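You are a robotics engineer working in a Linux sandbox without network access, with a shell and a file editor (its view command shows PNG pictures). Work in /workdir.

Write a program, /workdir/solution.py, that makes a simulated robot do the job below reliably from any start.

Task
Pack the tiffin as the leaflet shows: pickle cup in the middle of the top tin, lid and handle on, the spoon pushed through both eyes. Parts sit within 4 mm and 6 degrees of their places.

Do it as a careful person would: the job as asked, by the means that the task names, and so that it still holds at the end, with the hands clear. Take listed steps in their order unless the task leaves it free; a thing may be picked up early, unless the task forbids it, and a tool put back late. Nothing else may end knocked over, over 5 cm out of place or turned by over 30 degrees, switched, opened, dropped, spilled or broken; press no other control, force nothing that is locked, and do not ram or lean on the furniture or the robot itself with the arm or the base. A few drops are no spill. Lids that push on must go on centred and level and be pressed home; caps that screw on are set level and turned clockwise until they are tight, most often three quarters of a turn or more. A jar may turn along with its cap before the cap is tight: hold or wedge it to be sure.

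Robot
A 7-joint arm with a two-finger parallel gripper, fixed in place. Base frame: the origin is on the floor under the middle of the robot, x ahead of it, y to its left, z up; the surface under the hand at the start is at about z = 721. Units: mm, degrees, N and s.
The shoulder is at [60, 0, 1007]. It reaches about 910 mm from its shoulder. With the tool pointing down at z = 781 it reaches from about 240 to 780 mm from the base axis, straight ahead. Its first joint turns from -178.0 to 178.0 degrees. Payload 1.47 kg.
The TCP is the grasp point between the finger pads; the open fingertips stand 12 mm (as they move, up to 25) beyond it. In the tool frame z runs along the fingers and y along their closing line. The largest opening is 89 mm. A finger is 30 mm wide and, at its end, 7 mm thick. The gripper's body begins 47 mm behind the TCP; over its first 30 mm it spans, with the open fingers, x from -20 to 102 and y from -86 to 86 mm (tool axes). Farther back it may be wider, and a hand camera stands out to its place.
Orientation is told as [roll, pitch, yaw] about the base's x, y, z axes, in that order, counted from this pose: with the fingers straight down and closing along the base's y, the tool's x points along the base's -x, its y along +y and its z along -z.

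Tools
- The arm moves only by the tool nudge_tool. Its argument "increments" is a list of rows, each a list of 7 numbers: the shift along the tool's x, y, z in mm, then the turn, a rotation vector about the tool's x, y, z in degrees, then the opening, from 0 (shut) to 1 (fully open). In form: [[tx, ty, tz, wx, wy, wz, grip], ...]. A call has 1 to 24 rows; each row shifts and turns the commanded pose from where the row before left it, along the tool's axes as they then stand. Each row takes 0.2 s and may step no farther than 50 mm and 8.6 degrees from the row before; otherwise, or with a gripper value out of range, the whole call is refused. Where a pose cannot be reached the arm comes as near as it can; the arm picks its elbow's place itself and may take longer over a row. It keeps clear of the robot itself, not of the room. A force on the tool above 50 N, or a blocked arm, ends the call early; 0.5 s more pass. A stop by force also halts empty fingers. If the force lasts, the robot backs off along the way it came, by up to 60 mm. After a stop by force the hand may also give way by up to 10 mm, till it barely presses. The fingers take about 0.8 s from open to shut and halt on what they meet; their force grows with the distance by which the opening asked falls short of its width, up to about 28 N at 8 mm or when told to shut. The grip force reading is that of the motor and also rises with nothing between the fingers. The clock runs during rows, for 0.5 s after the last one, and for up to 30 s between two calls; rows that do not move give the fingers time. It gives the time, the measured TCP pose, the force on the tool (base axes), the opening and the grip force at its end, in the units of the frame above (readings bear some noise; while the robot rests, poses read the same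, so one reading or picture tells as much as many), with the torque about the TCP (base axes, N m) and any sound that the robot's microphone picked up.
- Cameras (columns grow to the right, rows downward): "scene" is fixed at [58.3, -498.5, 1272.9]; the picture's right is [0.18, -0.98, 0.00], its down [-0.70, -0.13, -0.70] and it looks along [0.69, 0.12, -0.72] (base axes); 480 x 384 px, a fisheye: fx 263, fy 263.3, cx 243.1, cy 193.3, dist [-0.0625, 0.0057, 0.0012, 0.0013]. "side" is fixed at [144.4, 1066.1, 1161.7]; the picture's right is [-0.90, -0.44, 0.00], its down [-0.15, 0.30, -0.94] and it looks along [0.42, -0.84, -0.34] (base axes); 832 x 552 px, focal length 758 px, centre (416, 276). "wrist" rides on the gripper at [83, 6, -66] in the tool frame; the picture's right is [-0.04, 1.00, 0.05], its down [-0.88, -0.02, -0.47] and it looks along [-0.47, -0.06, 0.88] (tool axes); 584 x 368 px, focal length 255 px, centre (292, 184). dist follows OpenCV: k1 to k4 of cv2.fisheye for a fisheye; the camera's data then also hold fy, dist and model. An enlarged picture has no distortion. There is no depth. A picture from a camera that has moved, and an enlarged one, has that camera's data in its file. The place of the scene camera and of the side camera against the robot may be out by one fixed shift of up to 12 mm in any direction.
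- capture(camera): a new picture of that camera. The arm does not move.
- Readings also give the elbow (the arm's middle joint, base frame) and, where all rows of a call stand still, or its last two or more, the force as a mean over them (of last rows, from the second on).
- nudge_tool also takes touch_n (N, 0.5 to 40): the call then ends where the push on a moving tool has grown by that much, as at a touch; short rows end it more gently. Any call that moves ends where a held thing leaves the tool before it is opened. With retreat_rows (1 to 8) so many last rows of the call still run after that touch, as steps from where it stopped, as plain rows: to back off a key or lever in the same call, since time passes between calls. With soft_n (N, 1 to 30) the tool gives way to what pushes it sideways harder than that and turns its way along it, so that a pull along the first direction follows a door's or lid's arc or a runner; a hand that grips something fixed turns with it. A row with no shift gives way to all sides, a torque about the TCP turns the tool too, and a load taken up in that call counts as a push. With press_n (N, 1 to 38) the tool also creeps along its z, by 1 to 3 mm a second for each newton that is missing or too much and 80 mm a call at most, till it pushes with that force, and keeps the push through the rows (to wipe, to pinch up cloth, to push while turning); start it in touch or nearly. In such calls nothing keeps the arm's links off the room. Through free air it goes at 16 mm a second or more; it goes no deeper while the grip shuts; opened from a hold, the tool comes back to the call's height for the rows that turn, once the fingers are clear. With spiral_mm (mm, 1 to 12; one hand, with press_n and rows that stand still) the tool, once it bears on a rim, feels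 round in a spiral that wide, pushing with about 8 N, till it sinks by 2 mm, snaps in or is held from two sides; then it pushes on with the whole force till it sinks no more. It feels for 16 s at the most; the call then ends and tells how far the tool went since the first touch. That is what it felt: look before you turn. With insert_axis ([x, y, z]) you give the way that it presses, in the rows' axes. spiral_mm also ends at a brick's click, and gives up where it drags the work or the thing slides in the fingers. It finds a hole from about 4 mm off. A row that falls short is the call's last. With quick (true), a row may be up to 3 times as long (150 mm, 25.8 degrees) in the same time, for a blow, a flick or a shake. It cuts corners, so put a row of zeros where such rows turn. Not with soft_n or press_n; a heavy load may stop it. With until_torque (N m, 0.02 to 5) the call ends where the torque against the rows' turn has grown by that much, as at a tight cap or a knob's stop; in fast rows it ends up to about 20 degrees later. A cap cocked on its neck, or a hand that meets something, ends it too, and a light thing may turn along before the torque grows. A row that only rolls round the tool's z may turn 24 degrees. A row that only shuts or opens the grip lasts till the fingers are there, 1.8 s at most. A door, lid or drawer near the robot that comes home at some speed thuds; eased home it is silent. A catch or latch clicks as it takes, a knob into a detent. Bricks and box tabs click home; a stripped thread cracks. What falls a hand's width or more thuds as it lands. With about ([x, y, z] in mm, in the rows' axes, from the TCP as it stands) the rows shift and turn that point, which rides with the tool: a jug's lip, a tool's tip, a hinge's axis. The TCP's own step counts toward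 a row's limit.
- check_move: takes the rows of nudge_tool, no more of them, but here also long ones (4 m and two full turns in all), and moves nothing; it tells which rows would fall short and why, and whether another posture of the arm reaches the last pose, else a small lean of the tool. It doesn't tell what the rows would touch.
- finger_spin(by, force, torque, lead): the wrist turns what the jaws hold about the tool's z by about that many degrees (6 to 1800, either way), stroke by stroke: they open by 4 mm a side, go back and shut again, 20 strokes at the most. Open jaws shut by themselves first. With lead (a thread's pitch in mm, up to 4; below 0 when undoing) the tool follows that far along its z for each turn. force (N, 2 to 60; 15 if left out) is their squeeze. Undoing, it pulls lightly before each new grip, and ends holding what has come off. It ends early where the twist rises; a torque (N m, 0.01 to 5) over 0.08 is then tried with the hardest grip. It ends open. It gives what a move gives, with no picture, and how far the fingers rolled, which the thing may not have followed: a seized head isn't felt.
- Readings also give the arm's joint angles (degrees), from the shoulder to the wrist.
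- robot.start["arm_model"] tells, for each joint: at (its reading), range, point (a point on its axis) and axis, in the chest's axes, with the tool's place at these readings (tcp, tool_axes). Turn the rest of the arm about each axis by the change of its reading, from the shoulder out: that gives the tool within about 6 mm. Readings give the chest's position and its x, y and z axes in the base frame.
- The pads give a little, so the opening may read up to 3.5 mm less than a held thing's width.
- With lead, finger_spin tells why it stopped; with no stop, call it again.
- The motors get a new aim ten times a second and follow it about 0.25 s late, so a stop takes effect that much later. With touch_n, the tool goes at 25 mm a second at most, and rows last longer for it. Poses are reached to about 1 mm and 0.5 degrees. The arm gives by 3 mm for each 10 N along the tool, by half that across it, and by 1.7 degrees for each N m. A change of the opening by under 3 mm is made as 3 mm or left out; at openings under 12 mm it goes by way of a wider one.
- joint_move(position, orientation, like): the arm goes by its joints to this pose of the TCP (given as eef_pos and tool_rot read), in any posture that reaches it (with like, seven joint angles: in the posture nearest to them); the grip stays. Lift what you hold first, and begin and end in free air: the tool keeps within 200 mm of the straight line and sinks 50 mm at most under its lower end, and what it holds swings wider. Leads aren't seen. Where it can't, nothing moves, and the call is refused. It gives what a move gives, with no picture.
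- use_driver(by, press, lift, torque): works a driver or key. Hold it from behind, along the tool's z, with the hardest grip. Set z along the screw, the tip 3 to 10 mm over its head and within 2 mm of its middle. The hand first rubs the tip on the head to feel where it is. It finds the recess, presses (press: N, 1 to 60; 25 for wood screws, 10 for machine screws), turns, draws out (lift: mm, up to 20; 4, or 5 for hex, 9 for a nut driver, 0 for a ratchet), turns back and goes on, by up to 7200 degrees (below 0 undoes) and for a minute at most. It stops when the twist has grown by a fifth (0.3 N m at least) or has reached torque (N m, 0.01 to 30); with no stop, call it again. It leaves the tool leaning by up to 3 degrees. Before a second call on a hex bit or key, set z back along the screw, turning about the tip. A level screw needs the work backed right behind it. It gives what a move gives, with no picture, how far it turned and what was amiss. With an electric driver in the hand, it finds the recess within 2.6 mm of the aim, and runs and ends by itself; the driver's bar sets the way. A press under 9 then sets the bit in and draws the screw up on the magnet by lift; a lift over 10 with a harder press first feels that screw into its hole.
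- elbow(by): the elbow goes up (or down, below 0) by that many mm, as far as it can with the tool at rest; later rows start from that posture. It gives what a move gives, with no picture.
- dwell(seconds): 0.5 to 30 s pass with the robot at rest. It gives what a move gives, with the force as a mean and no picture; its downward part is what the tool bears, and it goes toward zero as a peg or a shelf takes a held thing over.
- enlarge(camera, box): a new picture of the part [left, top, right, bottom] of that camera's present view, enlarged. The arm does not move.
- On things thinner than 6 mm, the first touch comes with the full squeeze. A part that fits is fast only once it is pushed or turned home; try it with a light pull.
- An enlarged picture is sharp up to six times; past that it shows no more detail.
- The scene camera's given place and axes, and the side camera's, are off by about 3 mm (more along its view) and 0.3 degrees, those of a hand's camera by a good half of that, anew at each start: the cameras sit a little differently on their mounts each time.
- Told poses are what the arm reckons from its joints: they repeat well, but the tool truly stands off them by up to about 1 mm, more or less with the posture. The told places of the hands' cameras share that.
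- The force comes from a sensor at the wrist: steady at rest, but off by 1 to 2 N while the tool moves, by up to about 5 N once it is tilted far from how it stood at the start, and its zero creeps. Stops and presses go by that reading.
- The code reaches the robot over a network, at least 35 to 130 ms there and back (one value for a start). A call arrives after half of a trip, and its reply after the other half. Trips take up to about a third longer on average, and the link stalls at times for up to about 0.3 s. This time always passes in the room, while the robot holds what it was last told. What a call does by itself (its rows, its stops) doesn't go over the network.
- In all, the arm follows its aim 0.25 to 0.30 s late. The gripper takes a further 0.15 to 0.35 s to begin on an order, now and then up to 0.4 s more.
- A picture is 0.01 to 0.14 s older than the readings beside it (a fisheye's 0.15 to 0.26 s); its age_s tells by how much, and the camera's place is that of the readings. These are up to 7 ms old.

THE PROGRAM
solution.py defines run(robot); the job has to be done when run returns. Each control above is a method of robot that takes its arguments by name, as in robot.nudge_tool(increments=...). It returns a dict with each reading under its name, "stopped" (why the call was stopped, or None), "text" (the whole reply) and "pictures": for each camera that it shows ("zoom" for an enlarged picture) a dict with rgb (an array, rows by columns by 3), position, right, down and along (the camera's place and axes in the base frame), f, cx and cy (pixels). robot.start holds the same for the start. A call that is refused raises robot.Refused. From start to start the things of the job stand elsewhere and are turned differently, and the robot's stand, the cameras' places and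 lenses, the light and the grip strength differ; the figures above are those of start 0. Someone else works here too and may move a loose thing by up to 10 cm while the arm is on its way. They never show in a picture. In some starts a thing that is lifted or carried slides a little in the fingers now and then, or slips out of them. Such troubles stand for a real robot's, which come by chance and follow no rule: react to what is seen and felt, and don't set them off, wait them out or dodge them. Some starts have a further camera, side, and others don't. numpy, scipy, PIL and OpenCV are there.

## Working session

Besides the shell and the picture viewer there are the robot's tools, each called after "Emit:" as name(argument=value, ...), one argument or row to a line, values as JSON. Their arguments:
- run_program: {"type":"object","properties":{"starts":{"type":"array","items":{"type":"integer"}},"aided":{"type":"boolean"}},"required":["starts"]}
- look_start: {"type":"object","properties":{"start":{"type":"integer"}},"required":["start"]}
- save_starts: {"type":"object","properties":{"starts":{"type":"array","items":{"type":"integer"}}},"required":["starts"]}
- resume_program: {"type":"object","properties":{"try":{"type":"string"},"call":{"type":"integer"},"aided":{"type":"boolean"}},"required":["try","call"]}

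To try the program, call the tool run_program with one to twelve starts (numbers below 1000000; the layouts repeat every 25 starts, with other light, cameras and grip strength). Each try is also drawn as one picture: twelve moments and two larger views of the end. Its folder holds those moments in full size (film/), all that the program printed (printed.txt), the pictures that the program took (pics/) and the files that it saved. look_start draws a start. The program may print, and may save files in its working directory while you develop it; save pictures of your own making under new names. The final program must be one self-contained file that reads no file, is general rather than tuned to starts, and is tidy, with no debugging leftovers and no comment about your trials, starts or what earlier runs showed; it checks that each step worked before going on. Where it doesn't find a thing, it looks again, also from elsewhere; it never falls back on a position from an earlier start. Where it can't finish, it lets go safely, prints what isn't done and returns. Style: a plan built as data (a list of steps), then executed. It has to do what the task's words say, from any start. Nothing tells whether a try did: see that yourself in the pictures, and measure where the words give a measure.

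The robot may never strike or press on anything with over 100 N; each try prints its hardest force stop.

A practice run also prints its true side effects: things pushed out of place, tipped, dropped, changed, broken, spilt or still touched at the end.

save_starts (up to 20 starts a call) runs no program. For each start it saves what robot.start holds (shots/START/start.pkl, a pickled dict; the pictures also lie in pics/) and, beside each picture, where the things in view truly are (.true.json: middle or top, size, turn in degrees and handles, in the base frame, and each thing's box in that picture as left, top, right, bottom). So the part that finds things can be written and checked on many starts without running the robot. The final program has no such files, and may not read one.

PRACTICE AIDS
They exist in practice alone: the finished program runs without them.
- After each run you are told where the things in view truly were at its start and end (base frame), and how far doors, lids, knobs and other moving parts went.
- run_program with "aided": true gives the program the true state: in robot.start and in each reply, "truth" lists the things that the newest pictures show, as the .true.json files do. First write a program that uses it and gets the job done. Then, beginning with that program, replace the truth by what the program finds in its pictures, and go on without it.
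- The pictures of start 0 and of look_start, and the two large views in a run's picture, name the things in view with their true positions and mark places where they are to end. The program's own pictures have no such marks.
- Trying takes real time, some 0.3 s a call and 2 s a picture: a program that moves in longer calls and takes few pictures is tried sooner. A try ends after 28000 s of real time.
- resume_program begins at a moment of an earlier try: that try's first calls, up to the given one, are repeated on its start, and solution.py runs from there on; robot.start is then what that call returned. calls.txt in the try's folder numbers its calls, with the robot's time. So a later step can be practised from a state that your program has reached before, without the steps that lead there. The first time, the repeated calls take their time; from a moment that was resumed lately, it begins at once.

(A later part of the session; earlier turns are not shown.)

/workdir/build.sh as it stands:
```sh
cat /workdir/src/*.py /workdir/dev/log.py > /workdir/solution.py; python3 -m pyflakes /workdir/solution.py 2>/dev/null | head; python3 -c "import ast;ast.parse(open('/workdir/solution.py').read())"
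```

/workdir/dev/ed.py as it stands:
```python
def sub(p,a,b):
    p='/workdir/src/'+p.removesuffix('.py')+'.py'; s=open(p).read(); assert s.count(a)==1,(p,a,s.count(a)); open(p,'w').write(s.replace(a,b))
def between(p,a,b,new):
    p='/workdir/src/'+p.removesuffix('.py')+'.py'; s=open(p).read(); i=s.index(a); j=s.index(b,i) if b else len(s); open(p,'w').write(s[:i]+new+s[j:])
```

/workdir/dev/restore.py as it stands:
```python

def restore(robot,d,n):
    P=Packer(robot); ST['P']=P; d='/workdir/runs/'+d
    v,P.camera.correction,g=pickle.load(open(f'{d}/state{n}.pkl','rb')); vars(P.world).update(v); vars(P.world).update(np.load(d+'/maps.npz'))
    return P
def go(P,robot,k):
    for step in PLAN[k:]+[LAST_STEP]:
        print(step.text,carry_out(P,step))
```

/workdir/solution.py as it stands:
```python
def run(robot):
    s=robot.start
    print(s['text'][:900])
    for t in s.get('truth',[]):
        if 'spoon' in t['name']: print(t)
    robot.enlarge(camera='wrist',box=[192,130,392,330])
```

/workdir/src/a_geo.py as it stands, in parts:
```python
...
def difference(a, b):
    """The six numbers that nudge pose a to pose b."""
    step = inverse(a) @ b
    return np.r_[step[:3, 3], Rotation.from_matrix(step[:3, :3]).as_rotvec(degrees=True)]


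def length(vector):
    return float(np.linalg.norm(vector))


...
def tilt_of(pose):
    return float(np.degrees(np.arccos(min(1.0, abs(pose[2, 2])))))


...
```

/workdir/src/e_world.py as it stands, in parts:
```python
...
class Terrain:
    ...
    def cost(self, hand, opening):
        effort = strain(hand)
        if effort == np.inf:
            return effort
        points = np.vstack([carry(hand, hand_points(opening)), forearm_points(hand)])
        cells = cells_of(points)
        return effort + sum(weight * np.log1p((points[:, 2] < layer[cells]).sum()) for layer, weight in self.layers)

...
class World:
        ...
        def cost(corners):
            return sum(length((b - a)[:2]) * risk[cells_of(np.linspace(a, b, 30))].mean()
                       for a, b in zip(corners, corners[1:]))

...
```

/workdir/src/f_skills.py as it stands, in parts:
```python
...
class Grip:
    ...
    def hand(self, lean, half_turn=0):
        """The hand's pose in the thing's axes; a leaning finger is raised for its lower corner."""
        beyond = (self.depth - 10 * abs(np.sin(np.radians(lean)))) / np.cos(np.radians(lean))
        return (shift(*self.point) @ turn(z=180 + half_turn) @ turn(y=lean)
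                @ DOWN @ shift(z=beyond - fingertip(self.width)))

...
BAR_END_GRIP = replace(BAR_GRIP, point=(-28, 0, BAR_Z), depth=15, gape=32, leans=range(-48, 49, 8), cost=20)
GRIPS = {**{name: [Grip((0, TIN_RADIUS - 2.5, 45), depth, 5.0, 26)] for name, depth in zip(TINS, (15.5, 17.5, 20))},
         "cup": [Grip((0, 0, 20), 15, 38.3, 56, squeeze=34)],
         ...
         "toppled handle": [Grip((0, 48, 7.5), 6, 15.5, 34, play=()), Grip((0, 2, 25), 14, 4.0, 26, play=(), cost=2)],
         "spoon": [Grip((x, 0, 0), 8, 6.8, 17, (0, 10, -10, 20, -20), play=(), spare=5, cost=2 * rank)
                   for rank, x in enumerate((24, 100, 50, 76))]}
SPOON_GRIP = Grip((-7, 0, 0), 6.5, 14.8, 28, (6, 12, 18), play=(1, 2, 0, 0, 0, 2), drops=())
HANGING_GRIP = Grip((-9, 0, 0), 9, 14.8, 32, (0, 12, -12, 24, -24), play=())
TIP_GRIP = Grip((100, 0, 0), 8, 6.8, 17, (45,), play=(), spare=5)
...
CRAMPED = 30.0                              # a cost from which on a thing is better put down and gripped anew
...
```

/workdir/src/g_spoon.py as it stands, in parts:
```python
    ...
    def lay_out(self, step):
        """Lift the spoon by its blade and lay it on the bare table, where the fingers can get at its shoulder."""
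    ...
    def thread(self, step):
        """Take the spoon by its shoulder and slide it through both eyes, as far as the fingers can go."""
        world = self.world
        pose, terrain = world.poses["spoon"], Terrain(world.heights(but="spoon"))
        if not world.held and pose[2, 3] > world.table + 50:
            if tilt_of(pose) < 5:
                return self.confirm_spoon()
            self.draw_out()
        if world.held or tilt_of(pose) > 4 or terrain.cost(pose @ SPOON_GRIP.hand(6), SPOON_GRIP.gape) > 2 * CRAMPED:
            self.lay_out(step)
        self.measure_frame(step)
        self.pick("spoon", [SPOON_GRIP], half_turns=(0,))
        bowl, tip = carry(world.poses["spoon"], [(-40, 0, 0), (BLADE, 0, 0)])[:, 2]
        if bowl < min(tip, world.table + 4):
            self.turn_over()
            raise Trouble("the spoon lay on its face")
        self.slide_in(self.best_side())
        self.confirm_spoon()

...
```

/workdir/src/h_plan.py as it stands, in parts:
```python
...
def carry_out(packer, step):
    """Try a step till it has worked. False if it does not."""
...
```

Emit:
resume_program(
  try="060_start419",
  call=683,
  aided=true,
)

```text
start 419: the program ran to its end; ended at 873 s after 1 calls; force stops 1, the hardest at 60 N; side effects: none; picture: runs/062_start419/film.png
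truly, at the start (base frame, mm): tiffin frame middle [585.0, 331.0, 816.0], turned 5.0 degrees; green tiffin tin middle [457.0, 506.0, 752.0], turned -49.0 degrees; red tiffin tin middle [573.0, 123.0, 752.0], turned -155.0 degrees; blue tiffin tin middle [633.0, 481.0, 752.0], turned -13.0 degrees; pickle cup middle [481.0, 243.0, 741.0], turned -66.0 degrees; tiffin lid middle [377.0, 146.0, 742.0], turned 101.0 degrees; tiffin handle middle [466.0, 360.0, 757.0], turned -146.0 degrees; locking spoon middle [328.0, 334.0, 735.0], turned -87.0 degrees; spoon rest middle [341.0, 323.0, 737.0], turned -38.0 degrees; stirring spoon middle [420.0, 651.0, 794.0], turned -77.0 degrees; stirring spoon middle [410.0, 694.0, 794.0], turned -77.0 degrees
truly, at the end (base frame, mm): tiffin frame middle [584.0, 331.0, 816.0], turned 4.0 degrees; green tiffin tin middle [585.0, 331.0, 756.0], turned -86.0 degrees; red tiffin tin middle [585.0, 332.0, 798.0], turned -146.0 degrees; blue tiffin tin middle [586.0, 333.0, 840.0], turned -99.0 degrees; tiffin lid middle [586.0, 333.0, 872.0], turned 104.0 degrees; tiffin handle middle [584.0, 332.0, 914.0], turned -176.0 degrees; locking spoon middle [332.0, 339.0, 734.0], turned -82.0 degrees; spoon rest middle [341.0, 324.0, 737.0], turned -38.0 degrees; stirring spoon middle [420.0, 651.0, 794.0], turned -77.0 degrees; spoon block middle [408.0, 702.0, 746.0], turned -77.0 degrees; green pot lid middle [546.0, 634.0, 742.0], turned 15.0 degrees; stirring spoon middle [410.0, 694.0, 794.0], turned -77.0 degrees; carrier handle middle [398.0, 747.0, 805.0], turned 13.0 degrees
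time: 872.6
eef_pos: [327.7, 324.5, 762.0]
tool_rot: [1.8, 3.7, -86.7]
contact_force: [-0.2, -0.7, 0.2]
mean force: [-0.11, -0.91, 0.94]
moment: [0.02, 0.01, 0.0]
opening: 0.0
grasp_force: 23.1
joint angles: [67.3, 13.0, -15.8, 142.6, 12.6, 21.3, -52.8]
elbow: [118.0, 100.9, 1281.0]
joints allow a turn about the tool's z of: [260.0, -180.0]
chest position: [-0.1, -0.0, 1006.8]
chest axes: [[1.0, 0.0, 0.0], [0.0, 1.0, 0.0], [0.0, 0.0, 1.0]]
stops so far: 1, the hardest at 60 N
stopped in row 2: the force on the tool passed its limit at 60 N (the readings are from after the stop); the commanded pose is now the measured one
{'name': 'locking spoon', 'centre': [332.0, 339.0, 734.0], 'size': [184.0, 24.0, 6.0], 'yaw': -82.0, 'tilt': 0, 'foot_top_z': [731.0, 737.0]}
{'name': 'spoon rest', 'centre': [341.0, 324.0, 737.0], 'size': [100.0, 32.0, 18.0], 'yaw': -38.0, 'tilt': 0, 'foot_top_z': [728.0, 746.0]}
{'name': 'stirring spoon', 'centre': [420.0, 651.0, 794.0], 'size': [24.0, 8.0, 120.0], 'yaw': -77.0, 'tilt': 0, 'foot_top_z': [734.0, 854.0]}
{'name': 'spoon block', 'centre': [408.0, 702.0, 746.0], 'size': [140.0, 60.0, 36.0], 'yaw': -77.0, 'tilt': 0, 'foot_top_z': [728.0, 764.0]}
{'name': 'stirring spoon', 'centre': [410.0, 694.0, 794.0], 'size': [24.0, 8.0, 120.0], 'yaw': -77.0, 'tilt': 0, 'foot_top_z': [734.0, 854.0]}
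```

```bash
cd /workdir && cp dev/final_v2.py solution.py; sed -n 1,31p src/f_skills.py; grep -n "def fingertip" -A6 src/*.py
```

```text
# ---------------------------------------------------------------- grips

LEANS = (0, 4, -4, 8, -8, 11, 15, -15, 22, -22, 29, 36, 43, 50, 57)


@dataclass(frozen=True)
class Grip:
    point: tuple            # where the pads bear, in the thing's axes
    depth: float            # how far below that the fingertips go
    width: float            # the opening that it reads when held
    gape: float             # the opening to come and go with
    leans: tuple = LEANS    # of the hand, about its closing line
    play: tuple = (0.5, 0.5, 1, 0.3, 0.3, 0)    # how the thing may shift and turn in it; empty if that can't be seen
    squeeze: float = 0.0    # the opening to ask for
    spare: float = 5.5      # how much of the depth it can do without
    drops: tuple = (3, 9, 15)           # how far down to look for a thing that has slid in it
    cost: float = 0.0       # how much worse it is than the thing's best grip

    def hand(self, lean, half_turn=0):
        """The hand's pose in the thing's axes; a leaning finger is raised for its lower corner."""
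        beyond = (self.depth - 10 * abs(np.sin(np.radians(lean)))) / np.cos(np.radians(lean))
        return (shift(*self.point) @ turn(z=180 + half_turn) @ turn(y=lean)
                @ DOWN @ shift(z=beyond - fingertip(self.width)))

    def clear(self, name):
        """The rise that takes the fingertips from the grip to just over the thing."""
        return shift(z=SHAPES[name].top - self.point[2] + self.depth + 9)


BAR_GRIP = Grip((0, 0, BAR_Z), 22, 15.5, 38, play=(3, 0.3, 0, 4, 0, 0.3))
BAR_END_GRIP = replace(BAR_GRIP, point=(-28, 0, BAR_Z), depth=15, gape=32, leans=range(-48, 49, 8), cost=20)
src/c_shapes.py:143:def fingertip(opening):
src/c_shapes.py-144-    """How far the fingertips stand beyond the TCP: the fingers swing on links as they open."""
src/c_shapes.py-145-    return float(np.interp(opening, [0, 15, 30, 45, 60, 75, 89], [24.5, 25.2, 24.9, 23.5, 21.1, 17.3, 12.1]))
src/c_shapes.py-146-
src/c_shapes.py-147-
src/c_shapes.py-148-def finger_boxes(opening):
src/c_shapes.py-149-    tip, pad, boxes = fingertip(opening), opening / 2, []
```

```bash
cd /workdir && cmp solution.py dev/final_v2.py; grep -l "passed its limit" runs/*/printed.txt | while read f; do echo $f; grep "passed its limit" $f | cut -c1-130; done; echo; for f in runs/0[3-5]*/log.txt; do awk -v f=$(dirname $f | xargs basename) '/\] pick spoon/{g=$7 $8; on=1} on&&/take: short by/{s=$NF} on&&/take: opening/{printf "%s %s short=%s open=%s | ", substr(f,1,3) "_" substr(f,10), g, s, $5; on=0} on&&/TROUBLE/{printf "%s %s short=%s BLOCK | ", substr(f,1,3) "_" substr(f,10),g,s; on=0}' $f; done | tr '|' '\n' | grep -v "(-7" | awk '{split($3,a,"="); if (a[2]>0.9 || $4=="BLOCK") print}' | head -60
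```

```text
runs/060_start419/printed.txt
spoon off its rest, attempt 1: stopped in row 2: the force on the tool passed its limit at 60 N (the readings are from after the s
runs/062_start419/printed.txt
stopped in row 2: the force on the tool passed its limit at 60 N (the readings are from after the stop); the commanded pose is now

 030_17 (50,0, short=5.89 open=0.0 
 030_17 (24,0, short=5.34 open=0.0 
 030_17 (76,0, short=9.36 BLOCK 
 030_17 (24,0, short=1.67 BLOCK 
 030_17 (24,0, short=1.67 BLOCK 
 030_17 (24,0, short=1.67 BLOCK 
 030_17 (24,0, short=1.67 BLOCK 
 030_17 (24,0, short=1.67 BLOCK 
 030_17 (24,0, short=1.67 BLOCK 
 030_19 (24,0, short=4.75 open=6.8 
 031_20 (24,0, short=5.65 BLOCK 
 035_24 (24,0, short=4.92 open=0.0 
 035_4 (24,0, short=18.65 BLOCK 
 035_7 (24,0, short=5.53 BLOCK 
 035_8 (24,0, short=5.34 BLOCK 
 035_8 (24,0, short=4.89 open=7.3 
 035_9 (24,0, short=7.78 BLOCK 
 035_9 (100,0, short=2.15 open=6.8 
 036_204 (24,0, short=6.64 BLOCK 
 036_207 (24,0, short=5.93 BLOCK 
 036_208 (24,0, short=4.52 open=0.0 
 036_209 (24,0, short=7.82 BLOCK 
 036_209 (100,0, short=1.86 open=6.7 
 036_210 (24,0, short=5.7 BLOCK 
 045_214 (24,0, short=6.27 BLOCK 
 045_215 (24,0, short=4.69 open=6.8 
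 045_215 (100,0, short=7.57 BLOCK 
 045_215 (76,0, short=6.26 BLOCK 
 045_215 (50,0, short=7.8 BLOCK 
 045_215 (24,0, short=4.38 open=6.8 
 045_219 (24,0, short=5.23 BLOCK 
 045_220 (24,0, short=5.51 BLOCK 
 045_222 (24,0, short=1.5 open=6.8 
 048_224 (24,0, short=6.06 BLOCK 
 048_229 (24,0, short=5.93 BLOCK 
 048_229 (100,0, short=1.43 open=6.8 
 049_232 (24,0, short=5.15 BLOCK 
 049_233 (24,0, short=4.53 open=0.0 
 049_234 (24,0, short=5.91 BLOCK 
 049_235 (24,0, short=6.09 BLOCK 
 049_238 (24,0, short=6.89 BLOCK 
 049_239 (24,0, short=6.3 BLOCK 
 050_238 (100,0, short=1.61 open=6.9 
 050_238 (100,0, short=0.99 open=6.9 
 051_238 (100,0, short=0.92 open=6.9 
 051_238 (100,0, short=1.22 open=6.9 
 051_238 (100,0, short=1.03 open=6.9 
 052_215 (100,0, short=1.81 open=6.8 
 053_244 (24,0, short=6.64 BLOCK 
 053_245 (24,0, short=4.84 open=0.0 
 059_308 (24,0, short=8.55 BLOCK 
 059_309 (24,0, short=5.36 BLOCK 
 059_310 (24,0, short=6.4 BLOCK 
 059_314 (24,0, short=7.0 BLOCK 
 059_324 (24,0, short=5.11 BLOCK 
```

```bash
cd /workdir && grep -n -i "spoon\|^BLADE\|^HEAD" src/c_shapes.py | cut -c1-200; for f in runs/0[3-5]*/log.txt; do awk -v f=$(dirname $f | xargs basename) '/\] pick /{g=$4 $7; on=1} /draw out/{g="hang";on=1} on&&/take: short by/{s=$NF} on&&/take: opening/{printf "%s %s %s %s\n", substr(f,1,3) "_" substr(f,10), g, s, $5; on=0}' $f; done > /tmp/takes; wc -l /tmp/takes; echo shoulder; grep "(-7" /tmp/takes | awk '{print $3}' | sort -n | awk '{a[NR]=$1} END{print NR,a[1],a[int(NR/2)],a[NR-1],a[NR]}'; echo missed; awk '$4<2' /tmp/takes; echo shallow; grep -v spoon /tmp/takes | awk '$3>2.5' | head -30; grep hang /tmp/takes
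```

```text
70:HEAD, BLADE, BLADE_THICKNESS = 57.5, 126.5, 2.5  # the spoon: bowl and shoulder, then the blade
126:def spoon_shape():
137:          "handle": handle_shape(), "toppled handle": toppled_shape(), "spoon": spoon_shape()}
138:PARTS = (*TINS, "lid", "frame", "cup", "handle", "spoon")
140:SPOON_HEAD = replace(SHAPES["spoon"], edges=SHAPES["spoon"].edges[SHAPES["spoon"].edges[:, 0] < 1], proof=0.45)
737 /tmp/takes
shoulder
101 -0.22 1.26 3.74 5.23
missed
030_17 spoon(50, 5.89 0.0
030_17 spoon(24, 5.34 0.0
035_24 spoon(24, 4.92 0.0
036_208 spoon(24, 4.52 0.0
049_233 spoon(24, 4.53 0.0
053_245 spoon(24, 4.84 0.0
shallow
043_204 hang -0.33 14.8
043_204 hang -0.09 14.8
043_204 hang -0.13 14.8
048_227 hang -0.0 14.7
059_314 hang 0.35 14.8
```

```bash
cd /workdir && grep -n "def put_aside" -A32 src/f_skills.py; grep -n "def set_down" -A14 src/f_skills.py; grep -n "def check_hold" -A30 src/f_skills.py; grep -n "self.failed" src/*.py; grep -h "pick spoon\|short by\|TROUBLE\|LOST\|STEP spoon" runs/045_start215/log.txt | tail -32 | cut -c1-120
```

```text
414:    def put_aside(self, later=lambda pose: 0.0):
415-        """Set the held thing down on a bare place; later tells what a pose of it will cost afterwards."""
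416-        world, name = self.world, self.world.held
417-        terrain, options = Terrain(world.heights()), []
418-        for cost, pose in self.free_places(name):
419-            cost += ((length((pose[:3, 3] - SHOULDER)[:2]) - 480) / 60) ** 2
420-            if options and cost > min(option[0] for option in options) - 2:
421-                continue
422-            cost += later(pose)
423-            options += [(cost + terrain.cost(pose @ spin @ inverse(world.hold), self.grip.gape), pose @ spin)
424-                        for spin in turns_of(name)]
425-        _, pose = cheapest(options)
426-        log('put aside', name, _, pose[:3, 3], len(options))
427-        self.convey(shift(z=CARRY_HEIGHT) @ pose)
428-        with suppress(Trouble):
429-            self.check_hold()
430-        self.set_down(pose)
431-
432-    def set_down(self, pose):
433-        name = self.world.held
434-        if self.advance(pose, -UP, 2.0, careful=25)[0] > 25:
435-            raise Trouble(f"the place for the {name} is not free")
436-        self.release()
437-        self.world.poses[name] = pose
438-
439-    # -------------------------------- packing
440-
441-    def seat_of(self, step):
442-        """A thing's place: over what it rests on, drawn toward the frame's axis by a part of their play."""
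443-        world = self.world
444-        below = np.zeros(2) if step.thing == "handle" else world.packed.get(world.top, np.eye(4))[:2, 3]
445-        return world.poses["frame"] @ shift(*unit(below) * max(0.0, length(below) - 0.7), step.height)
446-
432:    def set_down(self, pose):
433-        name = self.world.held
434-        if self.advance(pose, -UP, 2.0, careful=25)[0] > 25:
435-            raise Trouble(f"the place for the {name} is not free")
436-        self.release()
437-        self.world.poses[name] = pose
438-
439-    # -------------------------------- packing
440-
441-    def seat_of(self, step):
442-        """A thing's place: over what it rests on, drawn toward the frame's axis by a part of their play."""
443-        world = self.world
444-        below = np.zeros(2) if step.thing == "handle" else world.packed.get(world.top, np.eye(4))[:2, 3]
445-        return world.poses["frame"] @ shift(*unit(below) * max(0.0, length(below) - 0.7), step.height)
446-
289:    def check_hold(self):
290-        """See how the thing sits in the fingers now. False if it has slid down or sagged in them."""
291-        world, name, grip = self.world, self.world.held, self.grip
292-        if not grip.play:
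293-            return True
294-        shape, before, pads = SHAPES[name], self.arm.pose @ world.hold, shift(*grip.point)
295-        views, solids = self.close_ups(name, shift(z=-3) @ before), world.solids(self.arm.pose, name)
296-        pose, share = fit(shape, before, views, grip.play, 4, solids, grip.point)
297-        pose, share = fit(shape, pose, views, grip.play, 2.5, solids, grip.point)
298-        log_fit('  hold2', self, name, pose, share, views, difference(before, pose))
299-        if share < 0.85 and grip.drops:
300-            slides = [shift(x, 0, -drop) @ turn(x=sag) for x, drop, sag in product((0, -6, 6), grip.drops, (0, 5))]
301-            free = [4, 1, 4, 4, 4, grip.play[5]]
302-            slid, match = max((fit(shape, before @ pads @ slide @ inverse(pads), views, free, 5, solids, grip.point)
303-                               for slide in slides), key=lambda result: result[1])
304-            if match > max(share + 0.12, 0.6) and length(difference(pose, slid)[2:5]) > 2:
305-                pose, share = fit(shape, slid, views, free, 2.5, solids, grip.point)
306-                log_fit('  SLID', self, name, pose, share, views, difference(before, pose))
307-        if share < 0.5 * shape.proof:
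308-            raise Trouble(f"the {name} is not to be seen in the hand")
309-        world.hold = inverse(self.arm.pose) @ pose
310-        return length(difference(before, pose)[2:5]) < 4
311-
312-    # -------------------------------- taking and leaving
313-
314-    def pick(self, name, grips, half_turns=(0, 180), later=lambda hand: 0.0):
315-        """Take a thing up; later tells what a hand pose in the thing's axes will cost afterwards."""
316-        arm, world = self.arm, self.world
317-        for _ in range(4):
318-            terrain, options = Terrain(world.heights(but=name, hollow=world.in_frame(name))), []
319-            for grip, half_turn in product(grips, half_turns):
src/f_skills.py:75:        self.failed = []        # hand poses at which a grip did not work
src/f_skills.py:324:                        repeats = sum(length(difference(hand, old)[:k]) < 12 for old in self.failed for k in (3, 6))
src/f_skills.py:338:                self.failed.append(world.poses[name] @ local)
src/f_skills.py:348:        self.failed.append(hand)
src/f_skills.py:361:        self.failed.pop()
[930 1203s] pick spoon cost 17.36 (24, 0, 0) [ 28.32 527.8  752.7   59.57   0.74   1.25] 457.25
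[957 1241s]   take: short by 4.38
[984 1290s] STEP spoon through both eyes
[996 1304s] pick spoon cost 1.82 (-7, 0, 0) [ 50.49 638.54 755.93 -39.51   2.99  -3.63] 547.29
[1025 1343s]   take: short by 2.63
[1030 1349s] TROUBLE stopped in row 8: the held thing left the tool; the commanded pose is now the measured one
[1030 1349s] STEP spoon through both eyes
[1031 1351s] LOST spoon 0.0 [464.66 481.82 853.42]
[1064 1398s] pick spoon cost 2.25 (-7, 0, 0) [ 52.63 622.33 752.23 -31.12   3.58  -5.33] 524.18
[1091 1434s]   take: short by 5.68
[1091 1434s] TROUBLE the fingers do not get down beside the spoon
[1091 1434s] STEP spoon through both eyes
[1103 1448s] pick spoon cost 27.29 (-7, 0, 0) [ 52.64 623.1  753.22 -31.08   3.81  -5.32] 524.97
[1129 1482s]   take: short by 6.47
[1129 1482s] TROUBLE the fingers do not get down beside the spoon
[1129 1482s] STEP spoon through both eyes
[1141 1496s] pick spoon cost 52.3 (-7, 0, 0) [ 52.62 622.89 752.53 -31.12   3.97  -5.23] 525.16
[1168 1532s]   take: short by 5.97
[1168 1532s] TROUBLE the fingers do not get down beside the spoon
[1168 1532s] STEP spoon through both eyes
[1180 1546s] pick spoon cost 77.3 (-7, 0, 0) [ 52.66 623.49 753.33 -31.06   4.07  -5.14] 526.14
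[1207 1582s]   take: short by 6.91
[1207 1582s] TROUBLE the fingers do not get down beside the spoon
[1207 1582s] STEP spoon through both eyes
[1219 1596s] pick spoon cost 102.33 (-7, 0, 0) [ 52.59 622.73 752.49 -31.12   4.21  -5.15] 525.38
[1246 1631s]   take: short by 5.23
[1251 1638s] TROUBLE stopped in row 7: the held thing left the tool; the commanded pose is now the measured one
[1251 1638s] STEP spoon through both eyes
[1252 1639s] LOST spoon 0.0 [441.48 471.61 803.55]
[1274 1660s] pick spoon cost 1.62 (-7, 0, 0) [ 53.7  602.96 756.51 -26.28   1.99  -4.02] 509.98
[1303 1699s]   take: short by 1.65
[1400 1837s] STEP spoon pushed home
```

```bash
cd /workdir/dev && cat > e1.py <<'EOF'
from ed import *
F='../src/f_skills.py'; G='../src/g_spoon.py'
import inspect; print(inspect.getsource(sub))
EOF
python3 e1.py; cat ed.py | head -20
```

```text
def sub(p,a,b):
    p='/workdir/src/'+p.removesuffix('.py')+'.py'; s=open(p).read(); assert s.count(a)==1,(p,a,s.count(a)); open(p,'w').write(s.replace(a,b))

def sub(p,a,b):
    p='/workdir/src/'+p.removesuffix('.py')+'.py'; s=open(p).read(); assert s.count(a)==1,(p,a,s.count(a)); open(p,'w').write(s.replace(a,b))
def between(p,a,b,new):
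    p='/workdir/src/'+p.removesuffix('.py')+'.py'; s=open(p).read(); i=s.index(a); j=s.index(b,i) if b else len(s); open(p,'w').write(s[:i]+new+s[j:])
```

```bash
cd /workdir/dev && cp -r ../src ../src_v2 && cat > e1.py <<'EOF'
from ed import *
F='f_skills'; G='g_spoon'
line='SPOON_GRIP = Grip((-7, 0, 0), 6.5, 14.8, 28, (6, 12, 18), play=(1, 2, 0, 0, 0, 2), drops=())\n'
sub(F,line,'')
sub(F,'GRIPS = {**',line+'''BLADE_GRIPS = [Grip((x, 0, 0), 8, 6.8, 17, (0, 10, -10, 20, -20), play=(), spare=3, cost=2 * rank)
               for rank, x in enumerate((24, 100, 50, 76))]     # shallower fingertips would ride up onto the blade
GRIPS = {**''')
between(F,'         "spoon": [Grip((x','HANGING_GRIP =','         "spoon": [*BLADE_GRIPS, replace(SPOON_GRIP, play=(), cost=3)]}\n')
sub(F,'''                        repeats = sum(length(difference(hand, old)[:k]) < 12 for old in self.failed for k in (3, 6))
                        options.append((terrain.cost(hand, grip.gape) + extra + 20 * repeats, grip, spin, local))
''','''                        cost = terrain.cost(hand, grip.gape) + extra + 20 * self.failures_at(hand)
                        options.append((cost, grip, spin, local))
''')
sub(F,'''    def pick(self, name''','''    def failures_at(self, hand):
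        """How often a grip has failed at this place; it counts twice with the hand turned the same way."""
        return sum(length(difference(hand, old)[:k]) < 12 for old in self.failed for k in (3, 6))

    def pick(self, name''')
sub(G,'''        if world.held or tilt_of(pose) > 4 or terrain.cost(pose @ SPOON_GRIP.hand(6), SPOON_GRIP.gape) > 2 * CRAMPED:
            self.lay_out(step)
''','''        hand = pose @ SPOON_GRIP.hand(6)
        awkward = tilt_of(pose) > 4 or self.failures_at(hand) or terrain.cost(hand, SPOON_GRIP.gape) > 2 * CRAMPED
        if world.held or awkward:
            self.lay_out(step)
''')
EOF
python3 e1.py && cd .. && sed -n 28,46p src/f_skills.py && sed -n 126,135p src/c_shapes.py && sh build.sh && python3 -c "import ast;ast.parse(open('solution.py').read())"
```

```text
BAR_GRIP = Grip((0, 0, BAR_Z), 22, 15.5, 38, play=(3, 0.3, 0, 4, 0, 0.3))
BAR_END_GRIP = replace(BAR_GRIP, point=(-28, 0, BAR_Z), depth=15, gape=32, leans=range(-48, 49, 8), cost=20)
SPOON_GRIP = Grip((-7, 0, 0), 6.5, 14.8, 28, (6, 12, 18), play=(1, 2, 0, 0, 0, 2), drops=())
BLADE_GRIPS = [Grip((x, 0, 0), 8, 6.8, 17, (0, 10, -10, 20, -20), play=(), spare=3, cost=2 * rank)
               for rank, x in enumerate((24, 100, 50, 76))]     # shallower fingertips would ride up onto the blade
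GRIPS = {**{name: [Grip((0, TIN_RADIUS - 2.5, 45), depth, 5.0, 26)] for name, depth in zip(TINS, (15.5, 17.5, 20))},
         "cup": [Grip((0, 0, 20), 15, 38.3, 56, squeeze=34)],
         "lid": [Grip((0, 0, 20), 8.5, 25.5, 46)],
         "handle": [BAR_GRIP, BAR_END_GRIP],
         "toppled handle": [Grip((0, 48, 7.5), 6, 15.5, 34, play=()), Grip((0, 2, 25), 14, 4.0, 26, play=(), cost=2)],
         "spoon": [*BLADE_GRIPS, replace(SPOON_GRIP, play=(), cost=3)]}
HANGING_GRIP = Grip((-9, 0, 0), 9, 14.8, 32, (0, 12, -12, 24, -24), play=())
TIP_GRIP = Grip((100, 0, 0), 8, 6.8, 17, (45,), play=(), spare=5)
SPOON_FLAT = shift(z=5.2) @ turn(y=1.3)     # how the spoon lies on a table
CRAMPED = 30.0                              # a cost from which on a thing is better put down and gripped anew


def spoon_shape():
    """Origin: on the top face, where the blade leaves the shoulder; x runs to the tip."""
    half = [(-22, 7.2), (0, 7.2), (0, 3.4), (BLADE - 7, 3.4), (BLADE, 1.4)]
    stem = path([(x, -y, 0) for x, y in half] + [(x, y, 0) for x, y in half[::-1]], 1)
    edges = np.vstack([stem, oval(-39.5, 18, 12.5, 0, 1, np.arange(30, 331, 6))])
    solids = [box((0, BLADE), (-3.4, 3.4), (-2.4, -0.1)), box((-HEAD, 0), (-12.5, 12.5), (-5, -0.1))]
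    return Shape(edges, solids, (7, 20), edges, 360, 0.76)


TINS = ("green tin", "red tin", "blue tin")
```

Emit:
run_program(
  starts=[215,419,208,245],
  aided=true,
)

```text
start 215: the program ran to its end; ended at 1626 s after 1206 calls; force stops 0; side effects: none; picture: runs/063_start215/film.png
truly, at the start (base frame, mm): tiffin frame middle [568.0, 373.0, 820.0], turned -85.0 degrees; green tiffin tin middle [614.0, 548.0, 756.0], turned -46.0 degrees; red tiffin tin middle [633.0, 210.0, 756.0], turned 30.0 degrees; blue tiffin tin middle [470.0, 615.0, 756.0], turned 134.0 degrees; pickle cup middle [326.0, 409.0, 745.0], turned -112.0 degrees; tiffin lid middle [370.0, 232.0, 745.0], turned -26.0 degrees; tiffin handle middle [450.0, 364.0, 761.0], turned -87.0 degrees; locking spoon middle [389.0, 415.0, 750.0], turned -89.0 degrees; spoon rest middle [391.0, 404.0, 741.0], turned -86.0 degrees
truly, at the end (base frame, mm): tiffin frame middle [568.0, 373.0, 820.0], turned -85.0 degrees; green tiffin tin middle [568.0, 374.0, 760.0], turned -73.0 degrees; red tiffin tin middle [569.0, 373.0, 802.0], turned 122.0 degrees; blue tiffin tin middle [568.0, 373.0, 844.0], turned -130.0 degrees; pickle cup middle [568.0, 374.0, 845.0], turned -43.0 degrees; tiffin lid middle [568.0, 374.0, 875.0], turned 9.0 degrees; tiffin handle middle [567.0, 373.0, 918.0], turned -84.0 degrees; locking spoon middle [570.0, 353.0, 893.0], turned -85.0 degrees; leaflet middle [838.0, 382.0, 865.0], turned -82.0 degrees; spoon rest middle [390.0, 404.0, 741.0], turned -87.0 degrees
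handle over both posts, attempt 1: stopped in row 4: the held thing left the tool; the commanded pose is now the measured one
spoon off its rest, attempt 1: stopped in row 7: the held thing left the tool; the commanded pose is now the measured one
spoon through both eyes, attempt 1: stopped in row 10: the held thing left the tool; the commanded pose is now the measured one
spoon through both eyes, attempt 2: the spoon lay on its face
spoon through both eyes, attempt 3: stopped in row 5: the held thing left the tool; the commanded pose is now the measured one
The tiffin is packed.

start 419: the program ran to its end; ended at 1262 s after 978 calls; force stops 0; side effects: none; picture: runs/063_start419/film.png
truly, at the start (base frame, mm): tiffin frame middle [585.0, 331.0, 816.0], turned 5.0 degrees; green tiffin tin middle [457.0, 506.0, 752.0], turned -49.0 degrees; red tiffin tin middle [573.0, 123.0, 752.0], turned -155.0 degrees; blue tiffin tin middle [633.0, 481.0, 752.0], turned -13.0 degrees; pickle cup middle [481.0, 243.0, 741.0], turned -66.0 degrees; tiffin lid middle [377.0, 146.0, 742.0], turned 101.0 degrees; tiffin handle middle [466.0, 360.0, 757.0], turned -146.0 degrees; locking spoon middle [328.0, 334.0, 735.0], turned -87.0 degrees; spoon rest middle [341.0, 323.0, 737.0], turned -38.0 degrees; stirring spoon middle [420.0, 651.0, 794.0], turned -77.0 degrees; stirring spoon middle [410.0, 694.0, 794.0], turned -77.0 degrees
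truly, at the end (base frame, mm): tiffin frame middle [586.0, 331.0, 816.0], turned 5.0 degrees; green tiffin tin middle [585.0, 332.0, 756.0], turned -96.0 degrees; red tiffin tin middle [587.0, 332.0, 798.0], turned -152.0 degrees; blue tiffin tin middle [586.0, 332.0, 840.0], turned -110.0 degrees; pickle cup middle [586.0, 332.0, 841.0], turned 51.0 degrees; tiffin lid middle [586.0, 332.0, 872.0], turned 106.0 degrees; tiffin handle middle [586.0, 332.0, 914.0], turned -175.0 degrees; locking spoon middle [566.0, 329.0, 889.0], turned -175.0 degrees; spoon rest middle [341.0, 323.0, 737.0], turned -38.0 degrees; stirring spoon middle [420.0, 651.0, 794.0], turned -77.0 degrees; leaflet middle [809.0, 282.0, 861.0], turned -99.0 degrees
red tin onto the green one, attempt 1: the red tin does not sit right
spoon off its rest, attempt 1: the fingers do not get down beside the spoon
The tiffin is packed.

start 208: the program ran to its end; ended at 1166 s after 893 calls; force stops 0; side effects: none; picture: runs/063_start208/film.png
truly, at the start (base frame, mm): tiffin frame middle [635.0, 313.0, 813.0], turned -178.0 degrees; green tiffin tin middle [656.0, 129.0, 749.0], turned -155.0 degrees; red tiffin tin middle [438.0, 523.0, 749.0], turned -97.0 degrees; blue tiffin tin middle [583.0, 476.0, 749.0], turned 2.0 degrees; pickle cup middle [547.0, 380.0, 738.0], turned 17.0 degrees; tiffin lid middle [404.0, 167.0, 739.0], turned 118.0 degrees; tiffin handle middle [537.0, 163.0, 754.0], turned 62.0 degrees; locking spoon middle [374.0, 332.0, 743.0], turned -110.0 degrees; spoon rest middle [371.0, 322.0, 734.0], turned -80.0 degrees; stirring spoon middle [439.0, 629.0, 791.0], turned -85.0 degrees; stirring spoon middle [435.0, 673.0, 791.0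], turned -85.0 degrees
truly, at the end (base frame, mm): tiffin frame middle [635.0, 313.0, 813.0], turned -178.0 degrees; green tiffin tin middle [636.0, 312.0, 753.0], turned -132.0 degrees; red tiffin tin middle [636.0, 313.0, 795.0], turned -124.0 degrees; blue tiffin tin middle [635.0, 314.0, 837.0], turned -37.0 degrees; pickle cup middle [635.0, 313.0, 838.0], turned -111.0 degrees; tiffin lid middle [635.0, 314.0, 869.0], turned 109.0 degrees; tiffin handle middle [634.0, 312.0, 911.0], turned -178.0 degrees; locking spoon middle [615.0, 313.0, 886.0], turned -178.0 degrees; spoon rest middle [371.0, 322.0, 734.0], turned -80.0 degrees; stirring spoon middle [439.0, 629.0, 791.0], turned -85.0 degrees; stirring spoon middle [435.0, 673.0, 791.0], turned -85.0 degrees; leaflet middle [865.0, 340.0, 858.0], turned -100.0 degrees
spoon off its rest, attempt 1: the fingers do not get down beside the spoon
The tiffin is packed.

start 245: the program ran to its end; ended at 1208 s after 891 calls; force stops 0; side effects: none; picture: runs/063_start245/film.png
truly, at the start (base frame, mm): tiffin frame middle [542.0, 365.0, 806.0], turned 128.0 degrees; green tiffin tin middle [546.0, 183.0, 742.0], turned -157.0 degrees; red tiffin tin middle [511.0, 552.0, 742.0], turned 50.0 degrees; blue tiffin tin middle [334.0, 548.0, 742.0], turned 0.0 degrees; pickle cup middle [262.0, 427.0, 731.0], turned -53.0 degrees; tiffin lid middle [334.0, 188.0, 731.0], turned 89.0 degrees; tiffin handle middle [403.0, 338.0, 747.0], turned -75.0 degrees; locking spoon middle [313.0, 373.0, 723.0], turned -89.0 degrees
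truly, at the end (base frame, mm): tiffin frame middle [542.0, 365.0, 806.0], turned 128.0 degrees; green tiffin tin middle [542.0, 366.0, 746.0], turned -69.0 degrees; red tiffin tin middle [542.0, 365.0, 788.0], turned -71.0 degrees; blue tiffin tin middle [542.0, 365.0, 830.0], turned 58.0 degrees; pickle cup middle [542.0, 365.0, 831.0], turned 55.0 degrees; tiffin lid middle [542.0, 365.0, 861.0], turned 27.0 degrees; tiffin handle middle [542.0, 365.0, 904.0], turned 128.0 degrees; locking spoon middle [530.0, 381.0, 878.0], turned 128.0 degrees; stirring spoon middle [314.0, 696.0, 784.0], turned -64.0 degrees; spoon rest middle [317.0, 357.0, 727.0], turned -52.0 degrees; green pot lid middle [453.0, 692.0, 731.0], turned 37.0 degrees; stirring spoon middle [294.0, 736.0, 784.0], turned -64.0 degrees; white pot lid middle [539.0, 706.0, 731.0], turned -8.0 degrees; spacer sleeve middle [379.0, 736.0, 735.0], turned 25.0 degrees; leaflet middle [767.0, 354.0, 850.0], turned -90.0 degrees; carrier handle middle [270.0, 784.0, 794.0], turned 26.0 degrees
spoon off its rest, attempt 1: the fingers do not get down beside the spoon
The tiffin is packed.
```

```bash
cd /workdir && for f in runs/063*/log.txt; do echo $f; sed -n '/STEP spoon off/,$p' $f | grep "pick spoon\|take:\|TROUBLE\|LOST\|SOUND" | cut -c1-80; done
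```

```text
runs/063_start208/log.txt
[601 779s] pick spoon cost 0.39 (24, 0, 0) [ 45.91 446.11 762.69 -23.84   0.34  
[628 814s]   take: short by 4.44
[628 814s] TROUBLE the fingers do not get down beside the spoon 
[640 826s] pick spoon cost 2.39 (100, 0, 0) [ 49.42 517.79 763.29 -20.43   0.52 
[669 864s]   take: short by -0.32
[670 866s]   take: opening 6.9 27.0
[704 920s] pick spoon cost 1.93 (-7, 0, 0) [ 20.53 521.94 749.77  50.53  -3.63  
[734 960s]   take: short by 0.84
[735 961s]   take: opening 14.7 27.0
runs/063_start215/log.txt
[639 854s] pick spoon cost 0.5 (24, 0, 0) [ 50.88 520.66 768.91 -39.73   0.14   
[668 893s]   take: short by 0.29
[669 895s]   take: opening 6.8 27.9
[671 899s] TROUBLE stopped in row 7: the held thing left the tool; the commanded
[672 901s] LOST spoon 0.0 [419.83 406.08 802.45]
[694 920s] pick spoon cost 0.85 (24, 0, 0) [ 48.43 552.81 749.4  -48.2    1.09  
[723 959s]   take: short by 1.73
[724 961s]   take: opening 6.8 27.4
[761 1016s] pick spoon cost 2.3 (-7, 0, 0) [ 50.49 638.54 756.   -39.51   2.99  
[791 1056s]   take: short by 1.71
[792 1058s]   take: opening 14.7 27.6
[796 1064s] SOUND heard: thud, thud
[796 1064s] TROUBLE stopped in row 10: the held thing left the tool; the command
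[797 1066s] LOST spoon 0.0 [457.67 454.62 851.12]
[828 1108s] pick spoon cost 14.45 (-7, 0, 0) [ 47.93 598.67 753.06 -36.11   3.88
[857 1147s]   take: short by 1.67
[858 1149s]   take: opening 14.7 28.0
[889 1198s] pick spoon cost 15.67 (100, 0, 0) [  21.78  546.55  750.17 -128.22  
[920 1245s]   take: short by 1.82
[921 1247s]   take: opening 6.8 28.1
[925 1259s] SOUND heard: thud
[936 1270s] TROUBLE the spoon lay on its face 
[951 1289s] pick spoon cost 4.18 (-7, 0, 0) [  26.23  516.1   757.7  -121.85    
[981 1330s]   take: short by 2.24
[982 1332s]   take: opening 15.2 27.8
[986 1336s] TROUBLE stopped in row 5: the held thing left the tool; the commande
[987 1337s] LOST spoon 0.0 [514.79 231.83 820.71]
[1017 1376s] pick spoon cost 3.67 (-7, 0, 0) [  25.94  515.92  756.96 -121.74   
[1046 1415s]   take: short by 1.73
[1047 1417s]   take: opening 15.2 27.9
runs/063_start245/log.txt
[604 814s] pick spoon cost 0.46 (24, 0, 0) [ 55.17 442.07 743.18 -36.25  -0.31  
[630 849s]   take: short by 5.36
[630 849s] TROUBLE the fingers do not get down beside the spoon 
[642 861s] pick spoon cost 2.36 (100, 0, 0) [ 60.27 504.75 743.03 -31.18   0.06 
[671 902s]   take: short by 0.4
[672 904s]   take: opening 6.8 24.9
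[705 957s] pick spoon cost 2.08 (-7, 0, 0) [ 34.62 454.22 742.71  64.62  -4.25  
[734 997s]   take: short by 0.24
[735 998s]   take: opening 15.2 24.9
runs/063_start419/log.txt
[692 879s] pick spoon cost 1.36 (24, 0, 0) [ 50.47 420.05 755.47 -42.68   1.29  
[718 914s]   take: short by 6.32
[718 914s] TROUBLE the fingers do not get down beside the spoon 
[730 926s] pick spoon cost 3.43 (100, 0, 0) [ 56.56 477.05 758.95 -36.67   0.94 
[759 966s]   take: short by 0.44
[760 967s]   take: opening 6.7 28.2
[791 1016s] pick spoon cost 2.35 (-7, 0, 0) [ 28.   481.98 753.89 -92.     4.7  
[821 1059s]   take: short by 0.46
[822 1060s]   take: opening 14.8 28.3
```

```bash
cd /workdir && cat dev/r14.py | head -20; grep "STEP spoon off" runs/063_start419/log.txt runs/063_start245/log.txt; ls runs/063_start419/state*; sed -n '680,684p' runs/063_start419/calls.txt
```

```text
def _run(robot):
    P=Packer(robot); ST['P']=P; arm=P.arm
    J=lambda t: print(t,np.round(arm.reply['joint angles']).astype(int),round(arm.reply['time']))
    first = to_polar(arm.aim)[0]
    P.straighten(from_polar((first, *STATIONS[0][1:]))); J('unwound')
    q=arm.reply['joint angles']; goal=arm.aim
    angles = Rotation.from_matrix((goal @ DOWN)[:3, :3]).as_euler("xyz", degrees=True)
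    arm.note(robot.joint_move(position=goal[:3,3].tolist(),orientation=angles.tolist(),like=[float(first),q[1],0,q[3],0,q[5],0])); J('again')
    for st in STATIONS:
        hand=from_polar(np.add(st, np.eye(6)[0]*35))
        for aside in (-35 * toward(heading(hand[:3, 0])), 35 * hand[:3, 1], np.zeros(3)):
            arm.swing(shift(*aside) @ hand)
        J('station')
runs/063_start419/log.txt:[680 871s] STEP spoon off its rest
runs/063_start419/log.txt:[718 914s] STEP spoon off its rest
runs/063_start245/log.txt:[592 805s] STEP spoon off its rest
runs/063_start245/log.txt:[630 849s] STEP spoon off its rest
runs/063_start419/state177.pkl
runs/063_start419/state259.pkl
runs/063_start419/state348.pkl
runs/063_start419/state424.pkl
runs/063_start419/state506.pkl
runs/063_start419/state603.pkl
runs/063_start419/state680.pkl
runs/063_start419/state718.pkl
runs/063_start419/state779.pkl
runs/063_start419/state86.pkl
runs/063_start419/state912.pkl
runs/063_start419/state97.pkl
runs/063_start419/state976.pkl
680 871.4 s nudge_tool
681 873.0 s nudge_tool
682 874.2 s nudge_tool
683 876.3 s nudge_tool
684 876.4 s enlarge
```

```bash
cd /workdir && cat > dev/r15.py <<'EOF'
def _run(robot):
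    P=restore(robot,'063_start419',680)
    del GRIPS["spoon"][:4]
    pick=P.pick
    for turns in ((0,),(180,)):
        P.pick=lambda n,g,half_turns=turns,**k: pick(n,g,half_turns=half_turns,**k)
        print(turns,carry_out(P,PLAN[8]))
    P.pick=pick
    go(P,robot,9)
EOF
cat src/*.py dev/log.py dev/restore.py dev/r15.py > solution.py
```

```text
(no output)
```

Emit:
resume_program(
  try="063_start419",
  call=680,
  aided=true,
)

```text
start 419: the program ran to its end; ended at 1305 s after 398 calls; force stops 0; side effects: none; picture: runs/064_start419/film.png
truly, at the start (base frame, mm): tiffin frame middle [585.0, 331.0, 816.0], turned 5.0 degrees; green tiffin tin middle [457.0, 506.0, 752.0], turned -49.0 degrees; red tiffin tin middle [573.0, 123.0, 752.0], turned -155.0 degrees; blue tiffin tin middle [633.0, 481.0, 752.0], turned -13.0 degrees; pickle cup middle [481.0, 243.0, 741.0], turned -66.0 degrees; tiffin lid middle [377.0, 146.0, 742.0], turned 101.0 degrees; tiffin handle middle [466.0, 360.0, 757.0], turned -146.0 degrees; locking spoon middle [328.0, 334.0, 735.0], turned -87.0 degrees; spoon rest middle [341.0, 323.0, 737.0], turned -38.0 degrees; stirring spoon middle [420.0, 651.0, 794.0], turned -77.0 degrees; stirring spoon middle [410.0, 694.0, 794.0], turned -77.0 degrees
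truly, at the end (base frame, mm): tiffin frame middle [586.0, 331.0, 816.0], turned 5.0 degrees; green tiffin tin middle [585.0, 332.0, 756.0], turned -96.0 degrees; red tiffin tin middle [587.0, 332.0, 798.0], turned -152.0 degrees; blue tiffin tin middle [586.0, 332.0, 840.0], turned -110.0 degrees; pickle cup middle [586.0, 332.0, 841.0], turned 51.0 degrees; tiffin lid middle [586.0, 332.0, 872.0], turned 106.0 degrees; tiffin handle middle [586.0, 332.0, 914.0], turned -175.0 degrees; locking spoon middle [566.0, 329.0, 889.0], turned -175.0 degrees; spoon rest middle [341.0, 323.0, 737.0], turned -38.0 degrees; stirring spoon middle [420.0, 651.0, 794.0], turned -77.0 degrees; leaflet middle [809.0, 282.0, 861.0], turned -99.0 degrees
(0,) True
spoon off its rest, attempt 1: it is out of the arm's reach
spoon off its rest, attempt 2: it is out of the arm's reach
spoon off its rest, attempt 3: it is out of the arm's reach
spoon off its rest, attempt 4: it is out of the arm's reach
spoon off its rest, attempt 5: it is out of the arm's reach
spoon off its rest, attempt 6: it is out of the arm's reach
spoon off its rest, attempt 7: it is out of the arm's reach
spoon off its rest, attempt 8: it is out of the arm's reach
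spoon off its rest, attempt 9: it is out of the arm's reach
spoon off its rest, attempt 10: it is out of the arm's reach
spoon off its rest, attempt 11: it is out of the arm's reach
spoon off its rest, attempt 12: it is out of the arm's reach
(180,) False
spoon through both eyes True
spoon pushed home True
hand clear True
```

```bash
cd /workdir && grep "pick spoon\|take:" runs/064_start419/log.txt | cut -c1-100; sed -i "s/'063_start419',680/'063_start245',592/; s/((0,),(180,))/((180,),)/" dev/r15.py && cat src/*.py dev/log.py dev/restore.py dev/r15.py > solution.py
```

```text
[13 879s] pick spoon cost 6.2 (-7, 0, 0) [ 47.22 396.29 756.55 -45.98   5.76  -6.89] 292.39
[42 917s]   take: short by 1.55
[43 919s]   take: opening 15.1 27.8
[210 1059s] pick spoon cost 1.56 (-7, 0, 0) [ 45.7  539.73 753.89 -14.3    1.16  -4.55] 444.57
[240 1099s]   take: short by 0.77
[241 1101s]   take: opening 14.8 27.7
```

Emit:
resume_program(
  try="063_start245",
  call=592,
  aided=true,
)

```text
start 245: the program ran to its end; ended at 1920 s after 830 calls; force stops 0; side effects: none; picture: runs/065_start245/film.png
truly, at the start (base frame, mm): tiffin frame middle [542.0, 365.0, 806.0], turned 128.0 degrees; green tiffin tin middle [546.0, 183.0, 742.0], turned -157.0 degrees; red tiffin tin middle [511.0, 552.0, 742.0], turned 50.0 degrees; blue tiffin tin middle [334.0, 548.0, 742.0], turned 0.0 degrees; pickle cup middle [262.0, 427.0, 731.0], turned -53.0 degrees; tiffin lid middle [334.0, 188.0, 731.0], turned 89.0 degrees; tiffin handle middle [403.0, 338.0, 747.0], turned -75.0 degrees; locking spoon middle [313.0, 373.0, 723.0], turned -89.0 degrees
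truly, at the end (base frame, mm): tiffin frame middle [542.0, 365.0, 806.0], turned 128.0 degrees; green tiffin tin middle [542.0, 366.0, 746.0], turned -69.0 degrees; red tiffin tin middle [542.0, 365.0, 788.0], turned -71.0 degrees; blue tiffin tin middle [542.0, 365.0, 830.0], turned 58.0 degrees; pickle cup middle [542.0, 365.0, 831.0], turned 55.0 degrees; tiffin lid middle [542.0, 365.0, 861.0], turned 27.0 degrees; tiffin handle middle [542.0, 365.0, 904.0], turned 128.0 degrees; locking spoon middle [530.0, 381.0, 878.0], turned 128.0 degrees; stirring spoon middle [314.0, 696.0, 784.0], turned -64.0 degrees; spoon rest middle [325.0, 347.0, 727.0], turned -52.0 degrees; green pot lid middle [453.0, 692.0, 731.0], turned 37.0 degrees; stirring spoon middle [294.0, 736.0, 784.0], turned -64.0 degrees; white pot lid middle [539.0, 706.0, 731.0], turned -8.0 degrees; spacer sleeve middle [379.0, 736.0, 735.0], turned 25.0 degrees; leaflet middle [767.0, 354.0, 850.0], turned -90.0 degrees; carrier handle middle [270.0, 784.0, 794.0], turned 26.0 degrees
spoon off its rest, attempt 1: the fingers do not get down beside the spoon
spoon off its rest, attempt 2: the fingers do not get down beside the spoon
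spoon off its rest, attempt 3: the fingers do not get down beside the spoon
spoon off its rest, attempt 4: the fingers do not get down beside the spoon
spoon off its rest, attempt 5: the fingers do not get down beside the spoon
spoon off its rest, attempt 6: the fingers do not get down beside the spoon
spoon off its rest, attempt 7: the fingers do not get down beside the spoon
spoon off its rest, attempt 8: the fingers do not get down beside the spoon
spoon off its rest, attempt 9: the fingers do not get down beside the spoon
spoon off its rest, attempt 10: the fingers do not get down beside the spoon
spoon off its rest, attempt 11: the fingers do not get down beside the spoon
spoon off its rest, attempt 12: the fingers do not get down beside the spoon
(180,) False
spoon through both eyes, attempt 1: the fingers do not get down beside the spoon
spoon through both eyes, attempt 2: the fingers do not get down beside the spoon
spoon through both eyes, attempt 3: the fingers do not get down beside the spoon
spoon through both eyes True
spoon pushed home True
hand clear True
```

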